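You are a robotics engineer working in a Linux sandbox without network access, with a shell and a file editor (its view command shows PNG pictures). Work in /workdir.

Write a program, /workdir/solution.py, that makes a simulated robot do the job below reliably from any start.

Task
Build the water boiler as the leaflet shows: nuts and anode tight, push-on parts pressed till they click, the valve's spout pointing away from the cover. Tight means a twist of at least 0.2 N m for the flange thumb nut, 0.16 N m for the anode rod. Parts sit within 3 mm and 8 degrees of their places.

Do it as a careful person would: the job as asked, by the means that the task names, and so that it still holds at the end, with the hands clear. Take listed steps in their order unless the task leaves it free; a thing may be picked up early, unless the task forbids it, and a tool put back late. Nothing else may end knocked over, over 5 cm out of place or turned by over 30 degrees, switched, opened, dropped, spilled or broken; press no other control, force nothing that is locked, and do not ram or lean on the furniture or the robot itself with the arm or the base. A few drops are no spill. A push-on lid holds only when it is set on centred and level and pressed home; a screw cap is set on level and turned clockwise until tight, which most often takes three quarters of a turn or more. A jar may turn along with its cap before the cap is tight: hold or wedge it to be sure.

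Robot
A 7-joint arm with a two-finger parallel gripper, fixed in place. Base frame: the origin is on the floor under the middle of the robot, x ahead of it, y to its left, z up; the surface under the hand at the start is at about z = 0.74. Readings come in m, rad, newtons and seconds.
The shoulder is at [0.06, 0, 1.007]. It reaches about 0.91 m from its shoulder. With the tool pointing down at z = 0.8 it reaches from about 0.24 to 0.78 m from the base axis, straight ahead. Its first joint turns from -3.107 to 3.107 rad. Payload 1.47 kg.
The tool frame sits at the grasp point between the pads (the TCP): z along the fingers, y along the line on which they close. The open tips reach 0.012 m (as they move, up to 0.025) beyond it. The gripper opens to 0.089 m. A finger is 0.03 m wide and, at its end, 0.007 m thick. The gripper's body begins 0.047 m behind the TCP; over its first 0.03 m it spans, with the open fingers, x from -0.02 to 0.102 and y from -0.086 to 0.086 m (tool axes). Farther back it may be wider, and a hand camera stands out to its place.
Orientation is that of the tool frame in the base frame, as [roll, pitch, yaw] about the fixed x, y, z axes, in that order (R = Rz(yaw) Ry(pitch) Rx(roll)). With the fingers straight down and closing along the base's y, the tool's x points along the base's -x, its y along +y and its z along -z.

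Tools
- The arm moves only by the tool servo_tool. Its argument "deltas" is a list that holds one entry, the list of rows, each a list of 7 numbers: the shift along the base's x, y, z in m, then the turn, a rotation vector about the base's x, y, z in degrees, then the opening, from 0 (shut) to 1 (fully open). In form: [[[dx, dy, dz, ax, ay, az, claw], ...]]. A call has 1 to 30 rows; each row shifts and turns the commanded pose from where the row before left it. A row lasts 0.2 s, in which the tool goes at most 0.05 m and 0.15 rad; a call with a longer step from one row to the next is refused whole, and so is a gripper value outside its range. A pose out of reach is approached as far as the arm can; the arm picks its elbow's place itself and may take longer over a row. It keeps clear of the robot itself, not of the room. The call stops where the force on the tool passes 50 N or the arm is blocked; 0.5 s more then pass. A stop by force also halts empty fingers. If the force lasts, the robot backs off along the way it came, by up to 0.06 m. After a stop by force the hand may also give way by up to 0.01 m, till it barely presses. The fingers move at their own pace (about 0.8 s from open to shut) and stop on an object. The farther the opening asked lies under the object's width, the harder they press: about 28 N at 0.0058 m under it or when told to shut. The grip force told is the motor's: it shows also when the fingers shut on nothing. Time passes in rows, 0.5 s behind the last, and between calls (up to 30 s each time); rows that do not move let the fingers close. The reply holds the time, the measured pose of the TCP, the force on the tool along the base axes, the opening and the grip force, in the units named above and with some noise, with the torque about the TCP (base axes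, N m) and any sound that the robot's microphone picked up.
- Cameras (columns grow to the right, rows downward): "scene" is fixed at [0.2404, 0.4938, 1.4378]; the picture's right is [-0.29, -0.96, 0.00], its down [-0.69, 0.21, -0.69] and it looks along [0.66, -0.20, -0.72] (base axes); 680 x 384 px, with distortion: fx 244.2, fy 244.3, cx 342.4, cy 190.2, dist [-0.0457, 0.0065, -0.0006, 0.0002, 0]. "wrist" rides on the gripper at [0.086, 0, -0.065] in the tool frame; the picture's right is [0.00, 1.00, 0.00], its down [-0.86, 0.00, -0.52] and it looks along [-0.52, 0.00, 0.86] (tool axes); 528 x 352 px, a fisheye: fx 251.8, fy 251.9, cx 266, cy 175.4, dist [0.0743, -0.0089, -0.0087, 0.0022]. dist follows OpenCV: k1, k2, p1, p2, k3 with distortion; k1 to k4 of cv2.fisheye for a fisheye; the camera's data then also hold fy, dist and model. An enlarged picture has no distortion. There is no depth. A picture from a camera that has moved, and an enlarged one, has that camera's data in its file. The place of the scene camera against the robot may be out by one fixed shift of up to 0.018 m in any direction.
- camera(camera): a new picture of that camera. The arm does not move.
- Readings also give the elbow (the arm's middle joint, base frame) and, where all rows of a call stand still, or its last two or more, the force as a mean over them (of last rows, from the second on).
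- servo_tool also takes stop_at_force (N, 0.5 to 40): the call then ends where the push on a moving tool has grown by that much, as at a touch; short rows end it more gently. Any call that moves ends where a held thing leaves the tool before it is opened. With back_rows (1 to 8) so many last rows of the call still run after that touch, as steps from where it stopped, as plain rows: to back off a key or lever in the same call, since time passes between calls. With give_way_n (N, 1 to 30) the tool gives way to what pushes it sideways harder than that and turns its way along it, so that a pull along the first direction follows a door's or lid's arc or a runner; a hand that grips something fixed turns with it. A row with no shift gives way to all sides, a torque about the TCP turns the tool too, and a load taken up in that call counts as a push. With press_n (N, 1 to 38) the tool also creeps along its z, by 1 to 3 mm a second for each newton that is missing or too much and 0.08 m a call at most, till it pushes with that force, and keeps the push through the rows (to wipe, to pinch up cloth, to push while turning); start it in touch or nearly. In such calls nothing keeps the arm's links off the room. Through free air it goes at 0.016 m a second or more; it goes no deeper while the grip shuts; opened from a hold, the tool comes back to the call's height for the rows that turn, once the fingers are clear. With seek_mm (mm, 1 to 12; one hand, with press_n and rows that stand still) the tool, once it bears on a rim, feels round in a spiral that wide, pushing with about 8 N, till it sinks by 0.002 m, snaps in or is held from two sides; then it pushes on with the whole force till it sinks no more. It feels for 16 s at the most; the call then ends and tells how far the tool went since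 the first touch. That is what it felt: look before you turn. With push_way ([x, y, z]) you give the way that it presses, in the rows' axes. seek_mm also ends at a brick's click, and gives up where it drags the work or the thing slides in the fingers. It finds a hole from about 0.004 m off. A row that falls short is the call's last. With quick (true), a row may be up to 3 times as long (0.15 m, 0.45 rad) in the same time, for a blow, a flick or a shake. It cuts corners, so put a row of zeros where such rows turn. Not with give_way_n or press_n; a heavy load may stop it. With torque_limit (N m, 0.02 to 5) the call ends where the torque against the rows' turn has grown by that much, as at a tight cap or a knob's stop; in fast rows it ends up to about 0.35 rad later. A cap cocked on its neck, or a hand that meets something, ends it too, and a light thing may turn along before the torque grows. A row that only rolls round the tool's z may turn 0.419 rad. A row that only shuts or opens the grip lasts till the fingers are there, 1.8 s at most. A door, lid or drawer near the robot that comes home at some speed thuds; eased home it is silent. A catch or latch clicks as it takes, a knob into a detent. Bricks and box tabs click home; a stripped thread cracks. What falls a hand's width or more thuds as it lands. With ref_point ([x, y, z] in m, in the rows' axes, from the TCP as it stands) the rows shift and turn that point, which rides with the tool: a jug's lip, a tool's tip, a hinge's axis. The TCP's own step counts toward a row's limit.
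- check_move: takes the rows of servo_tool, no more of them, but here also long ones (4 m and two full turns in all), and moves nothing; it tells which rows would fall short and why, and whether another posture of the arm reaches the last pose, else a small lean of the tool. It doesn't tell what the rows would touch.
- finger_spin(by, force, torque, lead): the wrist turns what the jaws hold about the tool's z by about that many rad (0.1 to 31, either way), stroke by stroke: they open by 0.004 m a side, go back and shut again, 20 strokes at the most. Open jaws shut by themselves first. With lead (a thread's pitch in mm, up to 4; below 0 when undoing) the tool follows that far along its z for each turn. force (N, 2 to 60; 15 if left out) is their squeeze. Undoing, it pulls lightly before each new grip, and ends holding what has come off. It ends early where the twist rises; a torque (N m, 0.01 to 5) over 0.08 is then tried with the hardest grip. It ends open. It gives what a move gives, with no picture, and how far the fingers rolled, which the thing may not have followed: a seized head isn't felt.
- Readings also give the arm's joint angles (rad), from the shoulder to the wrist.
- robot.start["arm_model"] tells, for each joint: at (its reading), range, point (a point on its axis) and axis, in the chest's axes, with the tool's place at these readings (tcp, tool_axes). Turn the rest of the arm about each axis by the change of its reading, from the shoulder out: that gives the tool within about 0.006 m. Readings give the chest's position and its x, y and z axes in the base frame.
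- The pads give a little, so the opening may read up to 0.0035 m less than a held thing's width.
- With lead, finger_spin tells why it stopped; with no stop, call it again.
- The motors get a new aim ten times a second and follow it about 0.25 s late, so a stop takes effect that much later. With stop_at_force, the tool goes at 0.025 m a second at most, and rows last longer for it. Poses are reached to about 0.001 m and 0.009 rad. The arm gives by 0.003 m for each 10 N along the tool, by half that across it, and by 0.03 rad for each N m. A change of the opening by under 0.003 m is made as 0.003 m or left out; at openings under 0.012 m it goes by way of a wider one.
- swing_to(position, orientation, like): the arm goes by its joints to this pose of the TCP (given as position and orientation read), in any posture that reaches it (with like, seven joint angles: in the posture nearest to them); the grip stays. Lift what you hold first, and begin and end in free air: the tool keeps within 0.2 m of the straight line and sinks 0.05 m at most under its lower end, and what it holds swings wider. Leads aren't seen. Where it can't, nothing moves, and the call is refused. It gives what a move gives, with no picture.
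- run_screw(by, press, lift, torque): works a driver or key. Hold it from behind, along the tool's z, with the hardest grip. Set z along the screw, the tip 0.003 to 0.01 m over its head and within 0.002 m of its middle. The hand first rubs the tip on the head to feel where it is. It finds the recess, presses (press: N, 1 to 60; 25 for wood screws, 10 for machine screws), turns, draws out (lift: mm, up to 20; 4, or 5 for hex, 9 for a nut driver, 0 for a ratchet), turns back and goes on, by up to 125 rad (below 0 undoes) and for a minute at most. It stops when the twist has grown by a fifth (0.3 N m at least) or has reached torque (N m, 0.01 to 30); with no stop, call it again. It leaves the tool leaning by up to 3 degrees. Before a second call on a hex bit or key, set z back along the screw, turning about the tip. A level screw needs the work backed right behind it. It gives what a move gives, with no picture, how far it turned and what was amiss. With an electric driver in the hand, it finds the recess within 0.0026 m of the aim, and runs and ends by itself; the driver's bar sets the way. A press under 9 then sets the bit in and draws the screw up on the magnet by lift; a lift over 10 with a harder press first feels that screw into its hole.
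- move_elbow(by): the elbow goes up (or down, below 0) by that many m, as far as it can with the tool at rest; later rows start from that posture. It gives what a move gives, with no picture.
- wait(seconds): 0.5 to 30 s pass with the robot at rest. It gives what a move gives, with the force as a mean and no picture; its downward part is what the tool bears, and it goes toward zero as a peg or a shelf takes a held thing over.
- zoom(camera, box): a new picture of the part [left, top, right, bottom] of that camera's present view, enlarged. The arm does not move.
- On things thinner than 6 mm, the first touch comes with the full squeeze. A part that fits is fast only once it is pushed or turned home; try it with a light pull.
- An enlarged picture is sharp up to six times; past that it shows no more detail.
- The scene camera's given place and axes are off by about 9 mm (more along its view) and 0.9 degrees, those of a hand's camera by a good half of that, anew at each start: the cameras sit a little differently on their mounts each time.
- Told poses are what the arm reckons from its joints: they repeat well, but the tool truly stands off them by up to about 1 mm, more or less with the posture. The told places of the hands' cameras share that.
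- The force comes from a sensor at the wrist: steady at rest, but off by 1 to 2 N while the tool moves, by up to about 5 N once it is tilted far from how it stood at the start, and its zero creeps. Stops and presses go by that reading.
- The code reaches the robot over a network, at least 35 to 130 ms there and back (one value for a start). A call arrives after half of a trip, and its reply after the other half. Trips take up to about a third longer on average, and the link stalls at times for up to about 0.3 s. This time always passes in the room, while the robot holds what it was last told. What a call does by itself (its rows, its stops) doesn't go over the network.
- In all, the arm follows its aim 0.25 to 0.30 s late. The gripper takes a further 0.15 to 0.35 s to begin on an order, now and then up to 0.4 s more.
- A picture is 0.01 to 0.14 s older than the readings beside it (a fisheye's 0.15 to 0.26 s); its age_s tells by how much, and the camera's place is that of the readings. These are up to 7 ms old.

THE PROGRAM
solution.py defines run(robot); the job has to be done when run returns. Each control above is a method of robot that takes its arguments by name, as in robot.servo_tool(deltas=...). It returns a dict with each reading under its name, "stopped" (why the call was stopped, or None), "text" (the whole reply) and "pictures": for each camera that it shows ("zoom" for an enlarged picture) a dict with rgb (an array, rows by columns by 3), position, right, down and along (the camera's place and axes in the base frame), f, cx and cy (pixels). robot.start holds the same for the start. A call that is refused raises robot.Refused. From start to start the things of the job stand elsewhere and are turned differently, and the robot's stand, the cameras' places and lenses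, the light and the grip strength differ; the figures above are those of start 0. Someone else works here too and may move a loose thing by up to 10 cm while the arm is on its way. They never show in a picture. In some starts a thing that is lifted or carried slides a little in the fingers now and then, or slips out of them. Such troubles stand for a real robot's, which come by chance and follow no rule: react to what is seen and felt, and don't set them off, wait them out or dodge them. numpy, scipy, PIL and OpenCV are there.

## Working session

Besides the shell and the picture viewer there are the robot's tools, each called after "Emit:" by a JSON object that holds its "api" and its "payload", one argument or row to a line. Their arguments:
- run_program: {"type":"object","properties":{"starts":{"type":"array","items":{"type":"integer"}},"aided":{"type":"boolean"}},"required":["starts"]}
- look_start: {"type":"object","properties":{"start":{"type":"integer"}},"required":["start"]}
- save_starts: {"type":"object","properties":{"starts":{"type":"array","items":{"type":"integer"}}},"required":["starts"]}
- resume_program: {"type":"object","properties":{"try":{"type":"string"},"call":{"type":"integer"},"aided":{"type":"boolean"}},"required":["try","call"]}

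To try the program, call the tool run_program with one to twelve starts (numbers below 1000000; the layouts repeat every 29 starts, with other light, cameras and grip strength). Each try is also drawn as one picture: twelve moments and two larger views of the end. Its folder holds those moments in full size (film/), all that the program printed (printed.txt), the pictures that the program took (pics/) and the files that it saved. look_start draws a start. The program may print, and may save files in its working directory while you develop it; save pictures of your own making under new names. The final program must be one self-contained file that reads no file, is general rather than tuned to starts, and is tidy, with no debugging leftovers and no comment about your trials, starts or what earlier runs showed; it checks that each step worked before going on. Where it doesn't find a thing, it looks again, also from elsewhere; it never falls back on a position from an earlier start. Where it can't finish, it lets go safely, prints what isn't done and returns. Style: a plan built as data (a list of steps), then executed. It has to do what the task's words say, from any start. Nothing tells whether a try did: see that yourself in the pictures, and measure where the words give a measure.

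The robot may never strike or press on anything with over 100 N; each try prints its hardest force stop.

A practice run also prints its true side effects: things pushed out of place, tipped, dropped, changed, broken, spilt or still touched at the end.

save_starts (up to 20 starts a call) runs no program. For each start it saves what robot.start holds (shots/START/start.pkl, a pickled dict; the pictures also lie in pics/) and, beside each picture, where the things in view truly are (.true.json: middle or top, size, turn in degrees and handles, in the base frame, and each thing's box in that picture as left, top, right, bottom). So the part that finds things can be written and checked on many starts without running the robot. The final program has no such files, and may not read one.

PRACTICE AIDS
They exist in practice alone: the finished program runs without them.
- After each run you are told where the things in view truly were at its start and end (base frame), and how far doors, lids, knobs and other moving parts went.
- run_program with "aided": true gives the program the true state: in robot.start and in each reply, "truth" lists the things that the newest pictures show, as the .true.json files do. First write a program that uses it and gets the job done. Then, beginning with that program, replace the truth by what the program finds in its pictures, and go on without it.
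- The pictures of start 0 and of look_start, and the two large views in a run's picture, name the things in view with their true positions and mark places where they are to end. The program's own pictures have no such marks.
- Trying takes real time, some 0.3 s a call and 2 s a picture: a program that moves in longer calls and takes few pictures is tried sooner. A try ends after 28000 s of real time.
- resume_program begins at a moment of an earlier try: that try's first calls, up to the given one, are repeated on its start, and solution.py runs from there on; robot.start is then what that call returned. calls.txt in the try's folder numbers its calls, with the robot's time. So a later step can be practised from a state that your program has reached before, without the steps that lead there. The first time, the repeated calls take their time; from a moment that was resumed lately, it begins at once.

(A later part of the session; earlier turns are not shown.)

```bash
cd /workdir && cat > ex/t_col2.py <<'E'
exec(open('dev.py').read())
S={}
for d in sorted(glob.glob('keep/*')):
    if d[5:8] not in ('022','023'): continue
    D=pickle.load(open(d+'/rec.pkl','rb')); R=D['rec']; T=D['trace']
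    for i,r in enumerate(R):
        if r['who']=='fit_held' and 'final' in r:
            s=[q for q in R[i:i+30] if q['who']=='sight' and q['n']==r['n']]
            if not s: continue
            s=s[0]; held=r['final']; grip=inverse(r['tool'])@held
            st=min((p for p in PLAN if p.part==r['kind']),key=lambda p:norm((s['out']@p.pose(0))[:2,3]-held[:2,3]))
            pipe=s['out']@st.pose(0); ax=turn(z=heading(r['tool'][:3,0]))[:3,:3]
            o=[((p@grip)[:3,3]-pipe[:3,3])@ax/MM for n,t,p,q,f,w,ff in T if r['n']+1<n<r['n']+10 and ff>1.5]
            if len(o)<2 or o[0][2]>st.entry+8: continue
            done=[x for x in o if st.has_entered(x[2])]
            S.setdefault(r['kind'],[]).append((st.has_entered(o[1][2]),o[1],done[0] if done else None,(r['out'][:3,3]-held[:3,3])@ax/MM))
for k,v in S.items():
    ok=np.array([x[2] for x in v if x[2] is not None]); bad=np.array([x[1] for x in v if not x[0]]).reshape(-1,3)
    print(k,len(v),'caught',len(bad),'never',sum(x[2] is None for x in v),'| home',np.median(ok,0).round(2),ok.std(0).round(2),'| caught',np.median(bad,0).round(2) if len(bad) else '', 'raw',np.median([x[3] for x in v],0).round(1))
E
python3 ex/t_col2.py
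```

```text
blue collar 19 caught 12 never 6 | home [-0.38  0.15 99.11] [0.62 0.54 0.67] | caught [  0.3    0.32 130.52] raw [-0.3 -0.  -0.4]
red collar 17 caught 9 never 4 | home [-0.28 -0.04 99.74] [0.65 0.37 0.59] | caught [  0.4    0.14 131.29] raw [-0.7 -0.  -0.7]
pipe cap 19 caught 11 never 5 | home [  0.56   0.02 116.76] [0.47 0.47 0.77] | caught [  0.47   0.05 132.42] raw [-0.  0. -0.]
valve 15 caught 12 never 0 | home [ -0.15   0.   120.62] [0.48 0.35 1.6 ] | caught [ -0.33  -0.1  126.97] raw [0. 0. 0.]
gasket 12 caught 0 never 0 | home [ 0.13  0.16 99.57] [0.42 0.37 1.06] | caught  raw [-0.6 -0.  -0.5]
element 12 caught 1 never 0 | home [ 0.23 -0.06 43.21] [0.62 0.64 0.37] | caught [ 0.57  0.21 74.24] raw [0. 0. 0.]
bush 48 caught 2 never 0 | home [  0.59  -0.1  116.33] [0.48 0.38 0.64] | caught [  1.03  -0.58 141.95] raw [-1.4  0.  -1.3]
nut 48 caught 4 never 0 | home [  0.43   0.12 135.91] [0.62 0.31 0.6 ] | caught [  0.08  -0.01 142.81] raw [-0.4 -0.  -0.4]
anode 12 caught 1 never 1 | home [ 0.3   0.19 43.68] [0.57 0.45 0.39] | caught [-0.68  0.33 55.54] raw [0. 0. 0.]
thermostat 12 caught 1 never 0 | home [-0.3  -0.05 54.39] [0.88 0.46 1.06] | caught [ -0.16  -0.47 137.19] raw [0. 0. 0.]
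anode cap 12 caught 1 never 0 | home [ -0.05  -0.01 101.39] [0.23 0.35 0.47] | caught [  0.91  -0.19 120.59] raw [-0.1 -0.  -0.1]
cover 12 caught 0 never 0 | home [  0.25   0.14 101.76] [0.44 0.43 1.67] | caught  raw [0. 0. 0.]
lamp 11 caught 3 never 0 | home [  0.19  -0.06 101.62] [0.59 0.32 0.43] | caught [ -0.16   0.04 108.43] raw [-0.8  0.  -0.1]
knob 11 caught 3 never 0 | home [ -0.15   0.14 181.51] [0.43 0.35 0.49] | caught [ -0.14   0.25 187.53] raw [-0.2 -0.  -0.2]
```

```bash
cd /workdir && ./lg.sh 023 25 "=== pipe cap" "=== valve" | grep -v look_at_tank | cut -c1-200 | head -70
```

```text
=== pipe cap [1148] t 2623.3 cpu 256
 take[1154] pipe cap at [0.133 0.742 0.754] tilt 0 lean 10 10 roll 0.0 cost 1.1 w 30.2 46.2 grip [-2.3 -0. 34.1] 
 fit[1158] take pipe cap d [-0.2 -0.3 -1. ] [ 0. 0. -0.] 0.94
 held w 0.0297 22.2 f [ 0.6 0.5 -0.6] q [ 1.45 1.07 0.04 0.96 -0.06 0.93 0.11]
 [1165] sv {} f [1.2, 0.1, -0.5] w 0.0227 0.1 | stopped in row 11: the held thing left the tool
 foot [ -76.5 -248.5 45.1]
TROUBLE[1165] the pipe cap is not in the fingers ['put_on', 'insert', 'travel', 'glide', 'check_hold']
pipe cap: the pipe cap is not in the fingers.
 STUDY[1189] pipe cap views 5 trust 0.81 at [0.324 0.645 0.757] tilt 0 
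 take[1189] pipe cap at [0.324 0.645 0.757] tilt 0 lean 0 0 roll 0.0 cost 0.6 w 30.2 46.2 grip [-0. -0. 34.3] 
 fit[1192] take pipe cap d [-0.4 -0.2 -0.4] [0. 0. 0.] 0.88
 held w 0.0292 21.4 f [ 0.5 0.2 -0.2] q [ 1.17 1.03 0.04 0.98 -0.03 1.13 0.04]
 fit[1201] fit_held pipe cap d [ 0.2 0.1 -0.6] [ 0.5 0.3 -0. ] 0.72
 fit[1201] sight gasket d [-0.3 -0.5 0.4] [-0. 0. 0.] 0.73
 [1204] sv {'stop_at_force': 5} f [1.3, 0.1, 0.2] w 0.0292 21.1 | stopped in row 3 touch
 foot [121.2 51.4 136.7]
 [1205] sv {'press_n': 8, 'seek_mm': 3} f [3.9, -1.5, 8.0] w 0.0292 21.5 | went: [-0.0014, -0.0029, 0.0] 
 nudge [ 0.6 -0.4 3.6] -> [ 1.2 -0.2 2.9] z 912.0
 [1207] sv {'stop_at_force': 5} f [1.0, 0.6, 0.4] w 0.0292 21.5 | stopped in row 2 touch
 foot [125.1 51.5 136.7]
 [1208] sv {'press_n': 8, 'seek_mm': 3} f [3.3, -0.4, 7.0] w 0.0292 21.7 | went: [-0.0019, -0.003, 0.0] 
 nudge [ 0.5 -0.1 3.1] -> [1.8 0.1 3.2] z 912.1
 fit[1215] fit_held pipe cap d [-0.1 -0. 0.4] [ 0.4 -0.3 -0.1] 0.77
 fit[1215] sight gasket d [-0.3 -0.5 0.4] [ 0. -0. 0.] 0.72
 [1218] sv {'stop_at_force': 5} f [1.1, -0.1, 0.3] w 0.0292 21.6 | stopped in row 3 touch
 foot [122.5 51.4 137.1]
 [1219] sv {'press_n': 8, 'seek_mm': 3} f [3.8, -1.7, 8.3] w 0.0292 21.3 | went: [-0.001, -0.003, -0.0001] 
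 nudge [ 0.6 -0.4 3.9] -> [1.2 0. 3.2] z 911.9
 [1221] sv {'stop_at_force': 5} f [1.1, 0.4, 0.0] w 0.0292 21.2 | stopped in row 2 touch
 foot [125.6 51.3 136.9]
 [1222] sv {'press_n': 8, 'seek_mm': 3} f [4.3, -0.9, 9.0] w 0.0292 21.0 | went: [-0.0012, -0.0027, -0.0001] 
 nudge [ 0.7 -0.2 4.2] -> [ 0.7 -0.2 2.7] z 911.9
 fit[1228] fit_held pipe cap d [0. 0. 0.3] [-0.1 -0.6 0.4] 0.74
 fit[1228] sight gasket d [-0.3 -0.5 0.3] [-0. -0. 0.] 0.72
 [1231] sv {'stop_at_force': 5} f [0.8, -0.2, 0.3] w 0.0289 20.5 | stopped in row 3 touch
 foot [121.8 51.1 137. ]
 [1232] sv {'press_n': 8, 'seek_mm': 3} f [3.6, -2.1, 8.7] w 0.0289 20.4 | went: [-0.0015, -0.0026, 0.0] 
 nudge [ 0.5 -0.5 4. ] -> [0.8 0.1 3.4] z 911.6
 [1234] sv {'stop_at_force': 5} f [0.7, -0.2, 1.2] w 0.0289 21.3 | stopped in row 2 touch
 foot [126.7 50.9 137.2]
 [1235] sv {'press_n': 8, 'seek_mm': 3} f [3.0, -2.0, 8.7] w 0.0289 21.6 | went: [-0.0009, -0.0029, 0.0] 
 nudge [ 0.4 -0.4 4. ] -> [1. 0.5 3.5] z 911.7
 fit[1242] fit_held pipe cap d [ 0. -0. 0.] [ 0.3 -0.3 0.2] 0.75
 fit[1242] sight gasket d [-0.2 -0.5 0.3] [-0. 0. 0.] 0.74
 [1245] sv {'stop_at_force': 5} f [0.7, 0.2, 0.8] w 0.0289 20.9 | stopped in row 3 touch
 foot [121.7 51.4 137.2]
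 [1246] sv {'press_n': 8, 'seek_mm': 3} f [4.3, -0.4, 7.7] w 0.0289 21.2 | went: [-0.0013, -0.003, 0.0] 
 nudge [ 0.6 -0.1 3.6] -> [-0.4 -0.4 4. ] z 911.5
 [1248] sv {'stop_at_force': 5} f [0.6, 0.0, 0.8] w 0.0289 21.1 | stopped in row 2 touch
 foot [126.3 51. 136.9]
 [1249] sv {'press_n': 8, 'seek_mm': 3} f [3.4, -2.0, 8.1] w 0.0289 21.7 | went: [-0.0009, -0.0026, -0.0001] 
 nudge [ 0.5 -0.4 3.8] -> [0.9 0.3 3.7] z 911.5
TROUBLE[1251] the pipe cap did not go into its place ['persist', '<lambda>', 'attempt', 'put_on', 'insert']
pipe cap: the pipe cap did not go into its place.
 fit[1256] fit_held pipe cap d [-0.1 -0.6 -0.6] [ 0.5 -0. 0.4] 0.67
 -> held d [ 0. 0. -0.] [ 0.5 -0. 0.4]
 [1258] sv {'stop_at_force': 4} f [1.0, 0.3, 0.4] w 0.0289 21.8 | stopped in row 4 touch
 foot [ 17.9 -216.1 3. ]
 release[1258] foot [ 17.9 -216.1 3. ] tilt 0.2 f [1. 0.3 0.4] 
 STUDY[1284] pipe cap views 5 trust 0.82 at [0.26 0.54 0.754] tilt 180 
 take[1284] pipe cap at [0.26 0.54 0.754] tilt 180 lean 60 -30 roll -0.0 cost 4.3 w 30.2 46.2 grip [ 7.3 -0. 19.8] 
 fit[1288] take pipe cap d [-0.1 0.3 -1.3] [ 0. -0. 0.] 0.95
 held w 0.0297 22.0 f [2.7 1. 0.3] q [ 1.72 1.16 -0.28 1.05 -0.58 1.6 2.3 ]
 fit[1298] fit_held pipe cap d [-0.9 -0.5 0.1] [-0. 0. -0.4] 0.92
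 [1300] sv {'stop_at_force': 4} f [0.0, -0.6, 1.1] w 0.0297 22.2 | stopped in row 3 touch
 foot [ 6. -211.9 14.7]
 release[1300] foot [ 6. -211.9 14.7] tilt 90.1 f [ 0. -0.6 1.1] 
 STUDY[1327] pipe cap views 5 trust 0.80 at [0.26 0.54 0.755] tilt 90 
 take[1327] pipe cap at [0.26 0.54 0.755] tilt 90 lean 50 -40 roll -0.0 cost 4.5 w 30.2 46.2 grip [ 8.4 0. 34.2] 
 fit[1331] take pipe cap d [-1. -0.1 -0.1] [-2.6 4.4 -0.6] 0.8
```

```bash
cd /workdir && for s in 5 25 26 28; do echo "--- $s"; ./lg.sh 023 $s | grep -B7 -A2 "passed its limit" | cut -c1-170 | head -14; done; echo; ./lg.sh 023 6 "=== gasket" "=== element" | grep -v look_at | cut -c1-200 | head -30
```

```text
--- 5
 [1295] sv {'stop_at_force': 5} f [0.6, -0.2, 1.2] w 0.0 22.0 | stopped in row 11 touch
 nudge [ 0. -0.1 -2.5] -> [-0.1 0.4 3.8] z 940.5
 nudge [-0. 0.1 -2.5] -> [-0.9 -0.7 8.7] z 940.4
 nudge [-0.2 -0.1 -2.5] -> [-1.6 -0.7 11.9] z 940.3
 nudge [-0.3 -0.1 -2.5] -> [-1.5 -1.1 14.7] z 940.1
 nudge [-0.3 -0.2 -2.5] -> [-1.9 -0.8 18.8] z 939.3
 nudge [-0.4 -0.2 -2.5] -> [-2.2 -0.5 21.5] z 939.1
 [1302] sv {} f [0.7, 0.1, 1.3] w 0.0 22.3 | heard: snap / stops so far: 1, the hardest at 50 N / stopped in row 3: the force on the tool passed its limit at 50 N (the re
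 nudge [-0.4 -0.1 -2.5] -> [ 0.1 -0.1 0.6] z 934.8
 [1303] sv {} f [0.5, 0.1, 1.5] w 0.0 22.1 | stops so far: 1, the hardest at 50 N 
--- 25
 SPOUT[1472] -1.0
 [1477] sv {'stop_at_force': 5} f [1.0, -0.1, 0.1] w 0.0 22.6 | stopped in row 11 touch
 nudge [ 0. -0. -2.5] -> [-0.7 -0.7 4.1] z 940.2
 nudge [-0.1 -0.1 -2.5] -> [-0.8 -0.8 7.1] z 940.2
 nudge [-0.2 -0.2 -2.5] -> [-0.3 -0.4 11.2] z 940.0
 nudge [-0.1 -0.1 -2.5] -> [-0.9 -0.5 13.9] z 939.7
 nudge [-0.2 -0.1 -2.5] -> [-1. -0.7 16.6] z 939.4
 [1483] sv {} f [-0.1, -1.4, 3.0] w 0.0 22.5 | heard: snap / stops so far: 1, the hardest at 50 N / stopped in row 3: the force on the tool passed its limit at 50 N (the 
 nudge [-0.2 -0.1 -2.5] -> [-1. -1.4 2.8] z 934.7
 [1484] sv {} f [1.1, 0.1, 0.0] w 0.0 22.8 | stops so far: 1, the hardest at 50 N 
--- 26
 nudge [-0.1 0. -2.5] -> [ 0.1 -1. 3.1] z 940.0
 nudge [ 0. -0.2 -2.5] -> [-1. -0.8 7.9] z 940.0
 nudge [-0.2 -0.2 -2.5] -> [-1.6 -0.9 11.1] z 939.9
 nudge [-0.3 -0.2 -2.5] -> [-1.5 -0.3 15.3] z 939.8
 nudge [-0.3 -0.1 -2.5] -> [-1.4 -0.3 18. ] z 939.5
 nudge [-0.3 -0.1 -2.5] -> [-1.2 -0.9 21.2] z 939.1
 nudge [-0.2 -0.2 -2.5] -> [-1.7 -0.7 24. ] z 938.7
 [1004] sv {} f [0.8, -1.1, -0.8] w 0.0 22.8 | heard: snap / stops so far: 1, the hardest at 50 N / stopped in row 3: the force on the tool passed its limit at 50 N (the 
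 nudge [-0.3 -0.1 -2.5] -> [-0.1 -0.4 0. ] z 934.3
 [1005] sv {} f [1.0, -0.9, -0.5] w 0.0 22.6 | stops so far: 1, the hardest at 50 N 
--- 28
 SPOUT[1077] -1.0
 [1082] sv {'stop_at_force': 5} f [-0.4, -0.1, -1.1] w 0.0 22.5 | stopped in row 11 touch
 nudge [ 0. 0. -2.5] -> [-0.5 -0.1 3.6] z 940.5
 nudge [-0.1 -0. -2.5] -> [-0.3 -0.8 6.6] z 940.5
 nudge [-0.1 -0.2 -2.5] -> [-1.1 -0.6 10.8] z 940.2
 nudge [-0.2 -0.1 -2.5] -> [-1.1 -0.9 13.8] z 939.8
 nudge [-0.2 -0.2 -2.5] -> [-1.2 -1.1 16.5] z 939.4
 [1088] sv {} f [-1.8, -0.3, 1.0] w 0.0 22.2 | heard: snap / stops so far: 1, the hardest at 50 N / stopped in row 3: the force on the tool passed its limit at 50 N (the 
 nudge [-0.2 -0.2 -2.5] -> [-1.3 -0.1 2.1] z 934.9
 [1089] sv {} f [-0.4, -0.2, -0.9] w 0.0 22.5 | stops so far: 1, the hardest at 50 N 

=== gasket [104] t 127.8 cpu 19
 take[112] gasket at [ 0.586 -0.032 0.745] tilt 0 lean 0 0 roll 0.0 cost 3.3 w 57.8 73.8 grip [ 0. -0. 28.9] truth d[-1. 0. 1.] tilt 0 yaw -85.0 z [0, 12]
 fit[116] take gasket d [0. 0.7 0.7] [0. 0. 0.] 0.95
 held w 0.0441 3.1 f [ 0.3 -0.1 0. ] q [-0.04 0.46 -0.02 2.01 0.01 0.67 1.33]
 [123] sv {} f [0.2, -0.3, 0.5] w 0.0429 0.0 | stopped in row 30: the held thing left the tool
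 foot [ -5.1 9.4 158.3]
TROUBLE[123] the gasket is not in the fingers ['put_on', 'insert', 'travel', 'glide', 'check_hold']
gasket: the gasket is not in the fingers.
 suspect[133] gasket [0.48 0.298 0.855]
 STUDY[154] gasket views 5 trust 0.97 at [0.482 0.297 0.851] tilt 10 truth d[ 1. -1. 0.] tilt 10 yaw 10.0 z [98, 124]
 take[154] gasket at [0.482 0.297 0.851] tilt 10 lean 10 0 roll 0.03 cost 3.4 w 57.8 73.8 grip [-0. -0. 28.9] truth d[ 1. -1. 0.] tilt 10 yaw 10.0 z [98, 124]
 fit[159] take gasket d [-0.3 0.2 -0.6] [ 0. -0. -1.3] 0.89
 held w 0.0441 2.7 f [ 0.2 -0.2 -0.1] q [ 0.44 0.22 0.25 2.05 -0.3 0.85 1.3 ]
 [166] sv {} f [0.0, -0.2, 0.1] w 0.0429 0.0 | stopped in row 2: the held thing left the tool
 foot [ 16.9 12.3 160.7]
TROUBLE[166] the gasket is not in the fingers ['put_on', 'insert', 'travel', 'glide', 'check_hold']
gasket: the gasket is not in the fingers.
 suspect[172] gasket [0.481 0.297 0.855]
 STUDY[197] gasket views 5 trust 0.97 at [0.484 0.295 0.851] tilt 10 truth d[ 0. 0. -0.] tilt 10 yaw 12.0 z [98, 124]
 take[197] gasket at [0.484 0.295 0.851] tilt 10 lean 10 0 roll 0.03 cost 3.4 w 57.8 73.8 grip [-0. -0. 28.9] truth d[ 0. 0. -0.] tilt 10 yaw 12.0 z [98, 124]
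 fit[202] take gasket d [-0.4 0.1 -0.7] [-0. -0. -1.2] 0.91
 held w 0.0437 2.6 f [ 0.3 -0.2 -0.2] q [ 0.33 0.22 0.36 2.05 -0.32 0.86 1.31]
 fit[212] fit_held gasket d [-0.6 -0.5 -2.3] [-0.2 -0.3 -0.2] 0.93
 fit[212] sight gasket d [ 0.1 -0.2 0.1] [-0. 0. 0.] 0.73
 [215] sv {'stop_at_force': 5} f [0.4, 0.2, 0.5] w 0.0437 2.6 | stopped in row 3 touch
 foot [-70.1 -0.3 99.8]
 release[215] foot [-70.1 -0.3 99.8] tilt 0.2 f [0.4 0.2 0.5] truth d[0. 0. 1.] tilt 1 yaw 82.0 z [100, 114]
 fit[220] looks_home gasket d [ 0. -0. -0.5] [ 0.7 -0.5 -0. ] 0.91
 LOOKS HOME gasket True
The gasket is in place.
```

```bash
cd /workdir && ./lg.sh 023 1 "=== anode \[" "=== thermo" | grep -v look_at | cut -c1-220 | head -14; echo; ./lg.sh 023 2 "=== valve" | grep -v look_at | cut -c1-220 | head -14
```

```text
=== anode [455] t 1293.7 cpu 79
 take[461] anode at [0.623 0.287 0.753] tilt 81 lean -5 -5 roll 0.16 cost 3.0 w 12.8 28.8 grip [ 0. -82.6 34.5] 
 fit[465] take anode d [1. 1.1 1.6] [ 3.2 2. -0.2] 0.76
TROUBLE[470] the fingers did not close on the anode as they should ['put_on', 'fetch', 'restage', 'g', 'take']
anode: the fingers did not close on the anode as they should.
 STUDY[496] anode views 5 trust 0.88 at [0.624 0.284 0.751] tilt 84 
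 take[496] anode at [0.624 0.284 0.751] tilt 84 lean -5 -5 roll 0.11 cost 5.2 w 12.8 28.8 grip [ 0. -82.6 34.5] 
 fit[500] take anode d [ 0.8 -0.2 1.4] [-1. -0.6 1.1] 0.86
 held w 0.0139 24.9 f [ 0.1 0.1 -0.8] q [ 0.42 0.83 0.05 1.31 -0.18 1.09 -0.02]
 fit[511] fit_held anode d [ 0.2 -0.5 0.7] [-0.1 0. 0.6] 0.87
 [513] sv {'stop_at_force': 4} f [-0.2, -0.2, 0.3] w 0.0139 24.9 | stopped in row 5 touch
 foot [-531. -182.3 7.6]
 release[513] foot [-531. -182.3 7.6] tilt 84.7 f [-0.2 -0.2 0.3] 
 STUDY[542] anode views 5 trust 0.81 at [0.081 0.56 0.752] tilt 85 truth d[ 0. -0. -1.] tilt 85 yaw -99.0 z [-13, 35]

=== valve [1043] t 2235.4 cpu 151
 [1044] sv {} f [0.6, -0.9, -0.2] w 0.0889 0.0 | stops so far: 1, the hardest at 52 N 
 [1045] sv {} f [0.8, -1.1, 0.2] w 0.0889 0.1 | stops so far: 1, the hardest at 52 N 
 [1046] sv {} f [0.7, -1.1, -0.3] w 0.0889 0.1 | stops so far: 1, the hardest at 52 N 
 [1047] swing_to {} f [0.6, -0.9, -0.5] w 0.0889 0.1 | stops so far: 1, the hardest at 52 N 
 [1048] sv {} f [0.5, -0.9, -0.5] w 0.0889 0.1 | stops so far: 1, the hardest at 52 N 
 take[1049] valve at [-0.038 0.605 0.751] tilt 89 lean 0 -1 roll -0.17 cost 1.0 w 30.0 46.0 grip [-21. 0. 22.6] 
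 [1050] sv {} f [0.5, -0.9, -0.9] w 0.0465 0.1 | stops so far: 1, the hardest at 52 N 
 [1051] sv {} f [0.8, -0.8, -0.7] w 0.0465 0.0 | stops so far: 1, the hardest at 52 N 
 [1052] sv {} f [0.8, -0.7, -0.4] w 0.0465 0.1 | stops so far: 1, the hardest at 52 N 
 fit[1053] take valve d [ 0.1 -0.4 1.2] [-1.2 -0.3 0.3] 0.83
 [1054] sv {} f [1.0, -0.9, -0.7] w 0.0465 0.1 | stops so far: 1, the hardest at 52 N 
 [1055] sv {'stop_at_force': 7} f [0.8, -1.1, -0.3] w 0.0465 0.2 | stops so far: 1, the hardest at 52 N 
 [1056] sv {} f [1.0, -0.6, 1.5] w 0.0301 22.3 | stops so far: 1, the hardest at 52 N 
```

```bash
cd /workdir && grep -h "^TROUBLE.*is not in the fingers" runs/01[6-9]*/log.txt runs/02[2-3]*/log.txt | sed -e 's/TROUBLE\[[0-9]*\] the //' -e 's/ is not.*//' | sort | uniq -c; python3 - <<'E'
from ed import *
sub('src/80_build.py',("""                if step.has_entered(foot()) or before - 1.5 < foot() < step.captive:
                    return step.has_entered(foot())
""","""                if step.has_entered(foot()) or foot() < step.captive and (step.part in RINGS or foot() > before - 1.5):
                    return step.has_entered(foot())
"""),('''        """Lowers the held part into its place, feeling for the way where it catches."""''','''        """Lowers the held part into its place, feeling for the way where it catches; returns whether it is all in.

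        A ring that catches once it is captive is not pushed on, as that would cock it; let go, it slides down.
        """'''))
import re
for f in ('src/70_plan.py','src/75_pilot.py'):
    t=open(f).read().replace('EITHER_WAY_UP = {"gasket", "bush", "blue collar", "red collar"}','RINGS = {"gasket", "bush", "blue collar", "red collar"}   # these fit either way up').replace('EITHER_WAY_UP','RINGS').replace('134, 127, 100','134, 132.5, 100'); open(f,'w').write(t)
E
grep -n "EITHER_WAY_UP\|RINGS" src/*.py ex/*.py | cut -c1-140; echo 'PLAN[:]=[p for p in PLAN if p.part in ("lamp","blue collar","red collar")]' > ex/r4.py; ./mk.sh ex/hook.py ex/r4.py
```

```text
      1 anode
      5 bush
      1 cover
      2 element
      3 gasket
      1 knob
      1 lamp
      1 nut
      1 pipe cap
      3 red collar
      4 thermostat
      2 valve
src/70_plan.py:50:RINGS = {"gasket", "bush", "blue collar", "red collar"}   # these fit either way up
src/75_pilot.py:179:            if thing.kind in RINGS and pose[:3, 2] @ (UP - level(self.polar(thing.middle)[1]) / 2) < 0:
src/80_build.py:288:                if step.has_entered(foot()) or foot() < step.captive and (step.part in RINGS or foot() > before - 1.5):
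```

Emit:
{"api": "run_program", "payload": {
  "starts": [9,21,25,26,28,2,3,5],
  "aided": true
}}

```text
start 9: the program ran to its end; ended at 320 s after 219 calls; force stops 0; side effects: none; picture: runs/026_start9/film.png
truly, at the start (base frame, m): boiler tank middle [0.394, 0.362, 0.812], turned -52.0 degrees; flange gasket middle [0.427, 0.069, 0.746], turned 40.0 degrees; heating element middle [0.54, -0.043, 0.794], turned -45.0 degrees; insulating bush middle [0.248, 0.286, 0.746], turned 76.0 degrees; insulating bush middle [0.074, 0.52, 0.746], turned -167.0 degrees; insulating bush middle [0.139, 0.694, 0.746], turned 5.0 degrees; insulating bush middle [0.214, 0.477, 0.746], turned -40.0 degrees; red pipe collar middle [0.076, 0.671, 0.745], turned 61.0 degrees; blue pipe collar middle [0.158, 0.319, 0.745], turned -173.0 degrees; flange thumb nut middle [0.516, 0.062, 0.747], turned -96.0 degrees; flange thumb nut middle [0.653, 0.266, 0.747], turned -174.0 degrees; flange thumb nut middle [0.753, 0.161, 0.747], turned -30.0 degrees; flange thumb nut middle [0.314, 0.168, 0.747], turned 9.0 degrees; rod thermostat middle [0.744, 0.034, 0.759], turned -165.0 degrees; terminal cover middle [0.285, 0.618, 0.779], turned -59.0 degrees; thermostat knob middle [0.038, 0.618, 0.749], turned -49.0 degrees
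truly, at the end (base frame, m): boiler tank middle [0.394, 0.362, 0.812], turned -52.0 degrees; flange gasket middle [0.427, 0.069, 0.746], turned 40.0 degrees; heating element middle [0.54, -0.043, 0.794], turned -45.0 degrees; insulating bush middle [0.248, 0.286, 0.746], turned 76.0 degrees; insulating bush middle [0.074, 0.52, 0.746], turned -167.0 degrees; insulating bush middle [0.139, 0.694, 0.746], turned 5.0 degrees; insulating bush middle [0.214, 0.477, 0.746], turned -40.0 degrees; red pipe collar middle [0.508, 0.298, 0.845], turned 68.0 degrees; blue pipe collar middle [0.43, 0.236, 0.845], turned 134.0 degrees; flange thumb nut middle [0.516, 0.062, 0.747], turned -96.0 degrees; flange thumb nut middle [0.653, 0.266, 0.747], turned -174.0 degrees; flange thumb nut middle [0.753, 0.161, 0.747], turned -30.0 degrees; flange thumb nut middle [0.314, 0.168, 0.747], turned 9.0 degrees; rod thermostat middle [0.744, 0.034, 0.759], turned -165.0 degrees; terminal cover middle [0.285, 0.618, 0.779], turned -59.0 degrees; thermostat knob middle [0.038, 0.618, 0.749], turned -49.0 degrees

start 21: the program ran to its end; ended at 403 s after 266 calls; force stops 0; side effects: none; picture: runs/026_start21/film.png
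truly, at the start (base frame, m): boiler tank middle [0.429, 0.355, 0.812], turned -43.0 degrees; flange gasket middle [0.651, 0.357, 0.746], turned 94.0 degrees; heating element middle [0.631, -0.019, 0.794], turned -49.0 degrees; insulating bush middle [0.015, 0.623, 0.746], turned 28.0 degrees; insulating bush middle [0.251, 0.31, 0.746], turned -159.0 degrees; insulating bush middle [0.046, 0.524, 0.746], turned 123.0 degrees; insulating bush middle [0.057, 0.678, 0.746], turned 13.0 degrees; red pipe collar middle [0.159, 0.536, 0.745], turned 78.0 degrees; blue pipe collar middle [0.112, 0.613, 0.745], turned 12.0 degrees; flange thumb nut middle [0.797, 0.209, 0.747], turned -81.0 degrees; flange thumb nut middle [0.351, 0.235, 0.747], turned 160.0 degrees; flange thumb nut middle [0.482, 0.143, 0.747], turned -43.0 degrees; flange thumb nut middle [0.566, 0.124, 0.747], turned 13.0 degrees; rod thermostat middle [0.568, 0.47, 0.759], turned -127.0 degrees; terminal cover middle [0.341, 0.622, 0.779], turned -40.0 degrees; thermostat knob middle [0.188, 0.439, 0.749], turned 159.0 degrees
truly, at the end (base frame, m): boiler tank middle [0.429, 0.355, 0.812], turned -43.0 degrees; flange gasket middle [0.651, 0.357, 0.746], turned 94.0 degrees; heating element middle [0.631, -0.019, 0.794], turned -49.0 degrees; insulating bush middle [0.015, 0.623, 0.746], turned 28.0 degrees; insulating bush middle [0.251, 0.31, 0.746], turned -159.0 degrees; insulating bush middle [0.046, 0.524, 0.746], turned 123.0 degrees; insulating bush middle [0.057, 0.678, 0.746], turned 13.0 degrees; red pipe collar middle [0.553, 0.309, 0.845], turned 50.0 degrees; blue pipe collar middle [0.485, 0.236, 0.845], turned 16.0 degrees; flange thumb nut middle [0.797, 0.209, 0.747],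 turned -81.0 degrees; flange thumb nut middle [0.351, 0.235, 0.747], turned 160.0 degrees; flange thumb nut middle [0.482, 0.143, 0.747], turned -43.0 degrees; flange thumb nut middle [0.566, 0.124, 0.747], turned 13.0 degrees; rod thermostat middle [0.568, 0.47, 0.759], turned -127.0 degrees; terminal cover middle [0.341, 0.622, 0.779], turned -40.0 degrees; thermostat knob middle [0.188, 0.439, 0.749], turned 159.0 degrees

start 25: the program ran to its end; ended at 538 s after 353 calls; force stops 0; side effects: none; picture: runs/026_start25/film.png
truly, at the start (base frame, m): boiler tank middle [0.438, 0.416, 0.812], turned -129.0 degrees; flange gasket middle [0.406, 0.161, 0.746], turned -23.0 degrees; heating element middle [0.602, 0.096, 0.794], turned -42.0 degrees; insulating bush middle [0.594, 0.344, 0.746], turned 125.0 degrees; insulating bush middle [0.363, 0.54, 0.746], turned 119.0 degrees; insulating bush middle [0.068, 0.425, 0.746], turned -90.0 degrees; insulating bush middle [0.301, 0.777, 0.746], turned 107.0 degrees; red pipe collar middle [0.225, 0.638, 0.745], turned 144.0 degrees; blue pipe collar middle [-0.004, 0.489, 0.745], turned 11.0 degrees; flange thumb nut middle [0.321, 0.233, 0.747], turned 126.0 degrees; flange thumb nut middle [0.565, 0.311, 0.747], turned 33.0 degrees; flange thumb nut middle [0.711, 0.08, 0.747], turned -64.0 degrees; flange thumb nut middle [0.452, 0.216, 0.747], turned -22.0 degrees; rod thermostat middle [0.829, 0.181, 0.759], turned 63.0 degrees; terminal cover middle [0.211, 0.491, 0.779], turned 61.0 degrees; thermostat knob middle [0.051, 0.65, 0.749], turned 129.0 degrees
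truly, at the end (base frame, m): boiler tank middle [0.438, 0.416, 0.812], turned -129.0 degrees; flange gasket middle [0.406, 0.161, 0.746], turned -23.0 degrees; heating element middle [0.602, 0.096, 0.794], turned -42.0 degrees; insulating bush middle [0.594, 0.344, 0.746], turned 125.0 degrees; insulating bush middle [0.363, 0.54, 0.746], turned 119.0 degrees; insulating bush middle [0.068, 0.425, 0.746], turned -90.0 degrees; insulating bush middle [0.301, 0.777, 0.746], turned 107.0 degrees; red pipe collar middle [0.399, 0.291, 0.845], turned 101.0 degrees; blue pipe collar middle [0.321, 0.354, 0.845], turned -20.0 degrees; flange thumb nut middle [0.321, 0.233, 0.747], turned 126.0 degrees; flange thumb nut middle [0.565, 0.311, 0.747], turned 33.0 degrees; flange thumb nut middle [0.711, 0.08, 0.747], turned -64.0 degrees; flange thumb nut middle [0.452, 0.216, 0.747], turned -22.0 degrees; rod thermostat middle [0.829, 0.181, 0.759], turned 63.0 degrees; terminal cover middle [0.211, 0.491, 0.779], turned 61.0 degrees; thermostat knob middle [0.051, 0.65, 0.749], turned 129.0 degrees

start 26: the program ran to its end; ended at 410 s after 280 calls; force stops 0; side effects: none; picture: runs/026_start26/film.png
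truly, at the start (base frame, m): boiler tank middle [0.401, 0.295, 0.812], turned -48.0 degrees; flange gasket middle [0.363, 0.115, 0.746], turned -134.0 degrees; heating element middle [0.699, -0.062, 0.794], turned -43.0 degrees; insulating bush middle [0.114, 0.484, 0.746], turned 148.0 degrees; insulating bush middle [0.243, 0.422, 0.746], turned -136.0 degrees; insulating bush middle [0.095, 0.602, 0.746], turned -11.0 degrees; insulating bush middle [-0.036, 0.524, 0.746], turned 32.0 degrees; red pipe collar middle [0.284, 0.176, 0.745], turned 150.0 degrees; blue pipe collar middle [0.148, 0.738, 0.745], turned 15.0 degrees; flange thumb nut middle [0.601, 0.068, 0.747], turned -28.0 degrees; flange thumb nut middle [0.795, 0.145, 0.747], turned -70.0 degrees; flange thumb nut middle [0.575, 0.347, 0.747], turned 57.0 degrees; flange thumb nut middle [0.616, 0.233, 0.747], turned -146.0 degrees; rod thermostat middle [0.487, 0.426, 0.759], turned -75.0 degrees; terminal cover middle [0.317, 0.563, 0.779], turned -53.0 degrees; thermostat knob middle [0.223, 0.683, 0.749], turned -101.0 degrees
truly, at the end (base frame, m): boiler tank middle [0.401, 0.295, 0.812], turned -48.0 degrees; flange gasket middle [0.363, 0.115, 0.746], turned -134.0 degrees; heating element middle [0.699, -0.062, 0.794], turned -43.0 degrees; insulating bush middle [0.114, 0.484, 0.746], turned 148.0 degrees; insulating bush middle [0.243, 0.422, 0.746], turned -136.0 degrees; insulating bush middle [0.095, 0.602, 0.746], turned -11.0 degrees; insulating bush middle [-0.036, 0.524, 0.746], turned 32.0 degrees; red pipe collar middle [0.52, 0.238, 0.845], turned -47.0 degrees; blue pipe collar middle [0.446, 0.171, 0.845], turned -35.0 degrees; flange thumb nut middle [0.601, 0.068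, 0.747], turned -28.0 degrees; flange thumb nut middle [0.795, 0.145, 0.747], turned -70.0 degrees; flange thumb nut middle [0.575, 0.347, 0.747], turned 57.0 degrees; flange thumb nut middle [0.616, 0.233, 0.747], turned -146.0 degrees; rod thermostat middle [0.487, 0.426, 0.759], turned -75.0 degrees; terminal cover middle [0.317, 0.563, 0.779], turned -53.0 degrees; thermostat knob middle [0.223, 0.683, 0.749], turned -101.0 degrees

start 28: the program ran to its end; ended at 392 s after 262 calls; force stops 0; side effects: none; picture: runs/026_start28/film.png
truly, at the start (base frame, m): boiler tank middle [0.364, 0.358, 0.812], turned -43.0 degrees; flange gasket middle [0.47, 0.117, 0.746], turned -159.0 degrees; heating element middle [0.642, 0.018, 0.794], turned -58.0 degrees; insulating bush middle [0.224, 0.206, 0.746], turned 167.0 degrees; insulating bush middle [0.425, 0.551, 0.746], turned 88.0 degrees; insulating bush middle [0.287, 0.265, 0.746], turned -139.0 degrees; insulating bush middle [0.356, 0.555, 0.746], turned -160.0 degrees; red pipe collar middle [0.242, 0.286, 0.745], turned 46.0 degrees; blue pipe collar middle [0.064, 0.735, 0.745], turned 138.0 degrees; flange thumb nut middle [0.46, 0.472, 0.747], turned -114.0 degrees; flange thumb nut middle [0.558, 0.379, 0.747], turned -21.0 degrees; flange thumb nut middle [0.818, 0.173, 0.747], turned 76.0 degrees; rod thermostat middle [0.319, 0.152, 0.759], turned -109.0 degrees; terminal cover middle [0.2, 0.582, 0.779], turned -141.0 degrees; thermostat knob middle [-0.026, 0.494, 0.749], turned 76.0 degrees; anode rod middle [0.627, 0.316, 0.751], turned -45.0 degrees
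truly, at the end (base frame, m): boiler tank middle [0.364, 0.358, 0.812], turned -43.0 degrees; flange gasket middle [0.47, 0.117, 0.746], turned -159.0 degrees; heating element middle [0.642, 0.018, 0.794], turned -58.0 degrees; insulating bush middle [0.224, 0.206, 0.746], turned 167.0 degrees; insulating bush middle [0.425, 0.551, 0.746], turned 88.0 degrees; insulating bush middle [0.287, 0.265, 0.746], turned -139.0 degrees; insulating bush middle [0.356, 0.555, 0.746], turned -160.0 degrees; red pipe collar middle [0.488, 0.312, 0.845], turned -132.0 degrees; blue pipe collar middle [0.42, 0.238, 0.845], turned 97.0 degrees; flange thumb nut middle [0.46, 0.472, 0.747], turned -114.0 degrees; flange thumb nut middle [0.558, 0.379, 0.747], turned -21.0 degrees; flange thumb nut middle [0.52, 0.18, 0.747], turned 40.0 degrees; flange thumb nut middle [0.818, 0.173, 0.747], turned 76.0 degrees; rod thermostat middle [0.319, 0.152, 0.759], turned -109.0 degrees; terminal cover middle [0.2, 0.582, 0.779], turned -141.0 degrees; thermostat knob middle [-0.026, 0.494, 0.749], turned 76.0 degrees

start 2: the program ran to its end; ended at 391 s after 270 calls; force stops 0; side effects: none; picture: runs/026_start2/film.png
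truly, at the start (base frame, m): boiler tank middle [0.425, 0.368, 0.812], turned -38.0 degrees; flange gasket middle [0.842, 0.047, 0.746], turned -99.0 degrees; heating element middle [0.655, -0.04, 0.794], turned -80.0 degrees; insulating bush middle [0.619, 0.377, 0.746], turned -147.0 degrees; insulating bush middle [0.483, 0.538, 0.746], turned 91.0 degrees; insulating bush middle [0.195, 0.451, 0.746], turned 59.0 degrees; insulating bush middle [0.151, 0.486, 0.746], turned 174.0 degrees; red pipe collar middle [0.137, 0.581, 0.745], turned -170.0 degrees; blue pipe collar middle [0.062, 0.728, 0.745], turned 67.0 degrees; flange thumb nut middle [0.206, 0.37, 0.747], turned -46.0 degrees; flange thumb nut middle [0.394, 0.106, 0.747], turned 147.0 degrees; flange thumb nut middle [0.503, 0.021, 0.747], turned 86.0 degrees; flange thumb nut middle [0.741, 0.101, 0.747], turned -143.0 degrees; rod thermostat middle [0.342, 0.184, 0.759], turned -163.0 degrees; terminal cover middle [0.283, 0.651, 0.779], turned 83.0 degrees; thermostat knob middle [0.017, 0.507, 0.749], turned 138.0 degrees
truly, at the end (base frame, m): boiler tank middle [0.425, 0.368, 0.812], turned -38.0 degrees; flange gasket middle [0.842, 0.047, 0.746], turned -99.0 degrees; heating element middle [0.655, -0.04, 0.794], turned -80.0 degrees; insulating bush middle [0.619, 0.377, 0.746], turned -147.0 degrees; insulating bush middle [0.483, 0.538, 0.746], turned 91.0 degrees; insulating bush middle [0.195, 0.451, 0.746], turned 59.0 degrees; insulating bush middle [0.151, 0.486, 0.746], turned 174.0 degrees; red pipe collar middle [0.552, 0.331, 0.845], turned 151.0 degrees; blue pipe collar middle [0.49, 0.253, 0.845], turned -21.0 degrees; flange thumb nut middle [0.206, 0.37, 0.747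], turned -46.0 degrees; flange thumb nut middle [0.394, 0.106, 0.747], turned 147.0 degrees; flange thumb nut middle [0.503, 0.021, 0.747], turned 86.0 degrees; rod thermostat middle [0.342, 0.184, 0.759], turned -163.0 degrees; terminal cover middle [0.283, 0.651, 0.779], turned 83.0 degrees; thermostat knob middle [0.017, 0.507, 0.749], turned 138.0 degrees; anode rod middle [0.596, 0.104, 0.752], turned -36.0 degrees

start 3: the program ran to its end; ended at 421 s after 279 calls; force stops 0; side effects: none; picture: runs/026_start3/film.png
truly, at the start (base frame, m): boiler tank middle [0.495, -0.085, 0.812], turned -91.0 degrees; flange gasket middle [0.348, -0.249, 0.746], turned -104.0 degrees; heating element middle [0.347, -0.503, 0.794], turned -88.0 degrees; insulating bush middle [0.316, -0.091, 0.746], turned 56.0 degrees; insulating bush middle [0.403, 0.132, 0.746], turned -174.0 degrees; insulating bush middle [0.562, 0.316, 0.746], turned 99.0 degrees; insulating bush middle [0.579, 0.222, 0.746], turned 46.0 degrees; red pipe collar middle [0.356, 0.004, 0.745], turned -27.0 degrees; blue pipe collar middle [0.435, 0.469, 0.745], turned 48.0 degrees; flange thumb nut middle [0.663, -0.192, 0.747], turned -57.0 degrees; flange thumb nut middle [0.366, -0.145, 0.747], turned -92.0 degrees; flange thumb nut middle [0.506, -0.535, 0.747], turned -154.0 degrees; flange thumb nut middle [0.453, -0.575, 0.747], turned 33.0 degrees; rod thermostat middle [0.381, -0.35, 0.759], turned -180.0 degrees; terminal cover middle [0.682, 0.069, 0.779], turned -92.0 degrees; thermostat knob middle [0.529, 0.137, 0.749], turned 11.0 degrees
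truly, at the end (base frame, m): boiler tank middle [0.495, -0.085, 0.812], turned -91.0 degrees; flange gasket middle [0.348, -0.249, 0.746], turned -104.0 degrees; heating element middle [0.347, -0.503, 0.794], turned -88.0 degrees; insulating bush middle [0.316, -0.091, 0.746], turned 56.0 degrees; insulating bush middle [0.403, 0.132, 0.746], turned -174.0 degrees; insulating bush middle [0.562, 0.316, 0.746], turned 99.0 degrees; insulating bush middle [0.579, 0.222, 0.746], turned 46.0 degrees; red pipe collar middle [0.544, -0.208, 0.845], turned 92.0 degrees; blue pipe collar middle [0.444, -0.207, 0.845], turned -32.0 degrees; flange thumb nut middle [0.663, -0.192, 0.747], turned -57.0 degrees; flange thumb nut middle [0.366, -0.145, 0.747], turned -92.0 degrees; flange thumb nut middle [0.506, -0.535, 0.747], turned -154.0 degrees; flange thumb nut middle [0.453, -0.575, 0.747], turned 33.0 degrees; rod thermostat middle [0.381, -0.35, 0.759], turned -180.0 degrees; terminal cover middle [0.682, 0.069, 0.779], turned -92.0 degrees; thermostat knob middle [0.529, 0.137, 0.749], turned 11.0 degrees

start 5: the program ran to its end; ended at 383 s after 268 calls; force stops 0; side effects: none; picture: runs/026_start5/film.png
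truly, at the start (base frame, m): boiler tank middle [0.477, 0.067, 0.812], turned -86.0 degrees; flange gasket middle [0.318, -0.149, 0.746], turned 163.0 degrees; heating element middle [0.367, -0.358, 0.794], turned -93.0 degrees; insulating bush middle [0.455, 0.408, 0.746], turned -165.0 degrees; insulating bush middle [0.321, 0.176, 0.746], turned -101.0 degrees; insulating bush middle [0.41, 0.441, 0.746], turned -42.0 degrees; insulating bush middle [0.278, 0.39, 0.746], turned -150.0 degrees; blue pipe collar middle [0.296, 0.285, 0.745], turned -158.0 degrees; flange thumb nut middle [0.64, -0.122, 0.747], turned -172.0 degrees; flange thumb nut middle [0.635, -0.05, 0.747], turned -157.0 degrees; flange thumb nut middle [0.327, 0.033, 0.747], turned -58.0 degrees; flange thumb nut middle [0.61, -0.422, 0.747], turned -91.0 degrees; rod thermostat middle [0.469, -0.248, 0.759], turned -89.0 degrees; terminal cover middle [0.589, 0.351, 0.779], turned -116.0 degrees; thermostat knob middle [0.327, 0.125, 0.749], turned 143.0 degrees; anode rod middle [0.609, -0.23, 0.751], turned 19.0 degrees
truly, at the end (base frame, m): boiler tank middle [0.477, 0.067, 0.812], turned -86.0 degrees; flange gasket middle [0.318, -0.149, 0.746], turned 163.0 degrees; heating element middle [0.367, -0.358, 0.794], turned -93.0 degrees; insulating bush middle [0.455, 0.408, 0.746], turned -165.0 degrees; insulating bush middle [0.321, 0.176, 0.746], turned -101.0 degrees; insulating bush middle [0.41, 0.441, 0.746], turned -42.0 degrees; insulating bush middle [0.278, 0.39, 0.746], turned -150.0 degrees; red pipe collar middle [0.535, -0.052, 0.845], turned 57.0 degrees; blue pipe collar middle [0.435, -0.058, 0.845], turned 156.0 degrees; flange thumb nut middle [0.64, -0.122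, 0.747], turned -172.0 degrees; flange thumb nut middle [0.635, -0.05, 0.747], turned -157.0 degrees; flange thumb nut middle [0.327, 0.033, 0.747], turned -58.0 degrees; flange thumb nut middle [0.61, -0.422, 0.747], turned -91.0 degrees; rod thermostat middle [0.469, -0.248, 0.759], turned -89.0 degrees; terminal cover middle [0.589, 0.351, 0.779], turned -116.0 degrees; thermostat knob middle [0.327, 0.125, 0.749], turned 143.0 degrees
```

```bash
cd /workdir; cp -al runs/026_* keep/; ./tr.sh 026; python3 ex/t_col.py "blue collar,red collar" 026 | cut -c1-200; grep -h "release" runs/026*/log.txt | grep -E " 1[23][0-9]\.[0-9 ]?\] tilt" | cut -c1-150
```

```text
2: The boiler is built.
3: The boiler is built.
5: The boiler is built.
9: The boiler is built.
21: The boiler is built.
25: The boiler is built.
26: The boiler is built.
28: The boiler is built.
026_start2 213 blu raw [ 0.3 -0.   0.4] g [-4.8 -0.1 30. ] (-0.4 0.0 137) (0.5 -0.3 130) TILT [0. 0. 1.]
026_start2 261 red raw [-0.4  0.  -0.3] g [ 0.3 -0.  27.7] (0.0 -0.4 137) (0.2 0.0 100) 
026_start21 210 blu raw [-0.6 -0.  -0.6] g [ 0.5  0.1 27.2] (-0.0 -0.1 137) (-0.3 0.2 99) 
026_start21 237 red raw [-0.5 -0.  -0.5] g [-0.3  0.1 29.5] (0.3 0.1 138) (-0.0 0.0 131) TILT [-0.  0.  1.]
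026_start25 271 blu raw [-0.5  0.  -0.4] g [ 0.7 -0.1 27.1] (-0.1 -0.5 137) (0.1 -0.3 131) TILT [-0.  0.  1.]
026_start25 321 red raw [-0.1  0.  -0.1] g [ 0.2 -0.2 27.7] (0.4 -0.8 137) (0.1 -0.5 131) TILT [-0.  0.  1.]
026_start26 217 blu raw [-0.2 -0.  -0.3] g [-12.9   0.2  30.1] (-0.3 0.5 138) (0.2 0.5 130) TILT [-0. -0.  1.]
026_start26 271 red raw [-0.6 -0.  -0.5] g [ 0.2  0.1 28.8] (0.5 0.2 138) (0.5 -0.2 99) 
026_start28 206 blu raw [0.7 0.  0.8] g [-5.1  0.3 29.2] (-0.9 0.2 138) (-1.3 0.3 121) TILT [-0.  0.  1.]
026_start28 253 red raw [-1.2 -0.  -0.8] g [-3.2  0.3 28.2] (0.3 0.4 138) (0.4 0.4 100) 
026_start3 217 blu raw [-0.2  0.  -0.2] g [ 0.3 -0.  27.1] (-0.2 -0.2 137) (0.3 0.5 130) TILT [0. 0. 1.]
026_start3 270 red raw [-0.9  0.1 -0.8] g [-8.2  0.  27.3] (-0.5 0.3 138) (0.3 0.5 100) 
026_start5 206 blu raw [-0.2 -0.  -0.2] g [-0.5  0.2 27.3] (-0.5 0.3 138) (0.2 0.2 131) TILT [0. 0. 1.]
026_start5 259 red raw [-0.6 -0.  -0.6] g [-0.4  0.2 26.9] (0.5 0.4 137) (-0.5 0.3 100) 
026_start9 161 blu raw [-0.2 -0.  -0.2] g [-0.1  0.1 26.7] (-0.0 0.5 138) (0.5 0.5 132) TILT [ 0. -0.  1.]
026_start9 210 red raw [-0.9 -0.  -0.9] g [-0.1  0.1 27.3] (0.3 0.1 138) (0.1 0.0 100) 
   release[216] foot [122.4 -49.  130.3] tilt 0.0 f [ 0.1 -0.5  0.2] truth d[2. 0. 1.] tilt 9 yaw -18.0 z [128, 147]
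   release[240] foot [122.   49.4 130.7] tilt 0.4 f [ 0.2  0.  -0.6] truth d[1. 2. 1.] tilt 5 yaw 56.0 z [130, 145]
   release[274] foot [122.  -48.8 131. ] tilt 0.2 f [-0.2  0.   0.1] truth d[-0.  0.  2.] tilt 9 yaw -20.0 z [129, 146]
   release[324] foot [122.1  48.6 131.1] tilt 0.2 f [ 0.  -0.2  0.2] truth d[0. 0. 1.] tilt 2 yaw 104.0 z [131, 144]
   release[220] foot [121.8 -49.9 129.6] tilt 0.1 f [ 1.3  0.1 -0.8] truth d[0. 0. 2.] tilt 6 yaw -33.0 z [129, 145]
   release[209] foot [122.2 -52.4 120.2] tilt 0.1 f [-0.4  1.2  0.2] truth d[1. 1. 1.] tilt 6 yaw 97.0 z [120, 136]
   release[220] foot [122.  -48.8 129.9] tilt 0.1 f [-0.1 -0.1  0.1] truth d[ 1. -0.  2.] tilt 16 yaw -39.0 z [126, 149]
   release[209] foot [121.8 -50.7 130.8] tilt 0.2 f [-0.2 -0.5  0.3] truth d[0. 0. 1.] tilt 13 yaw 161.0 z [127, 148]
   release[164] foot [122.1 -48.9 131.3] tilt 0.2 f [0. 0. 0.] truth d[ 1. -0. -0.] tilt 2 yaw 135.0 z [131, 144]
```

```bash
cd /workdir && ./mk.sh ex/hook.py && rm -rf src_027 && cp -r src src_027; df -h /workdir | tail -1; du -sh keep runs
```

```text
/dev/vda        252G  7.5G   74G  10% /
2.4G	keep
810M	runs
```

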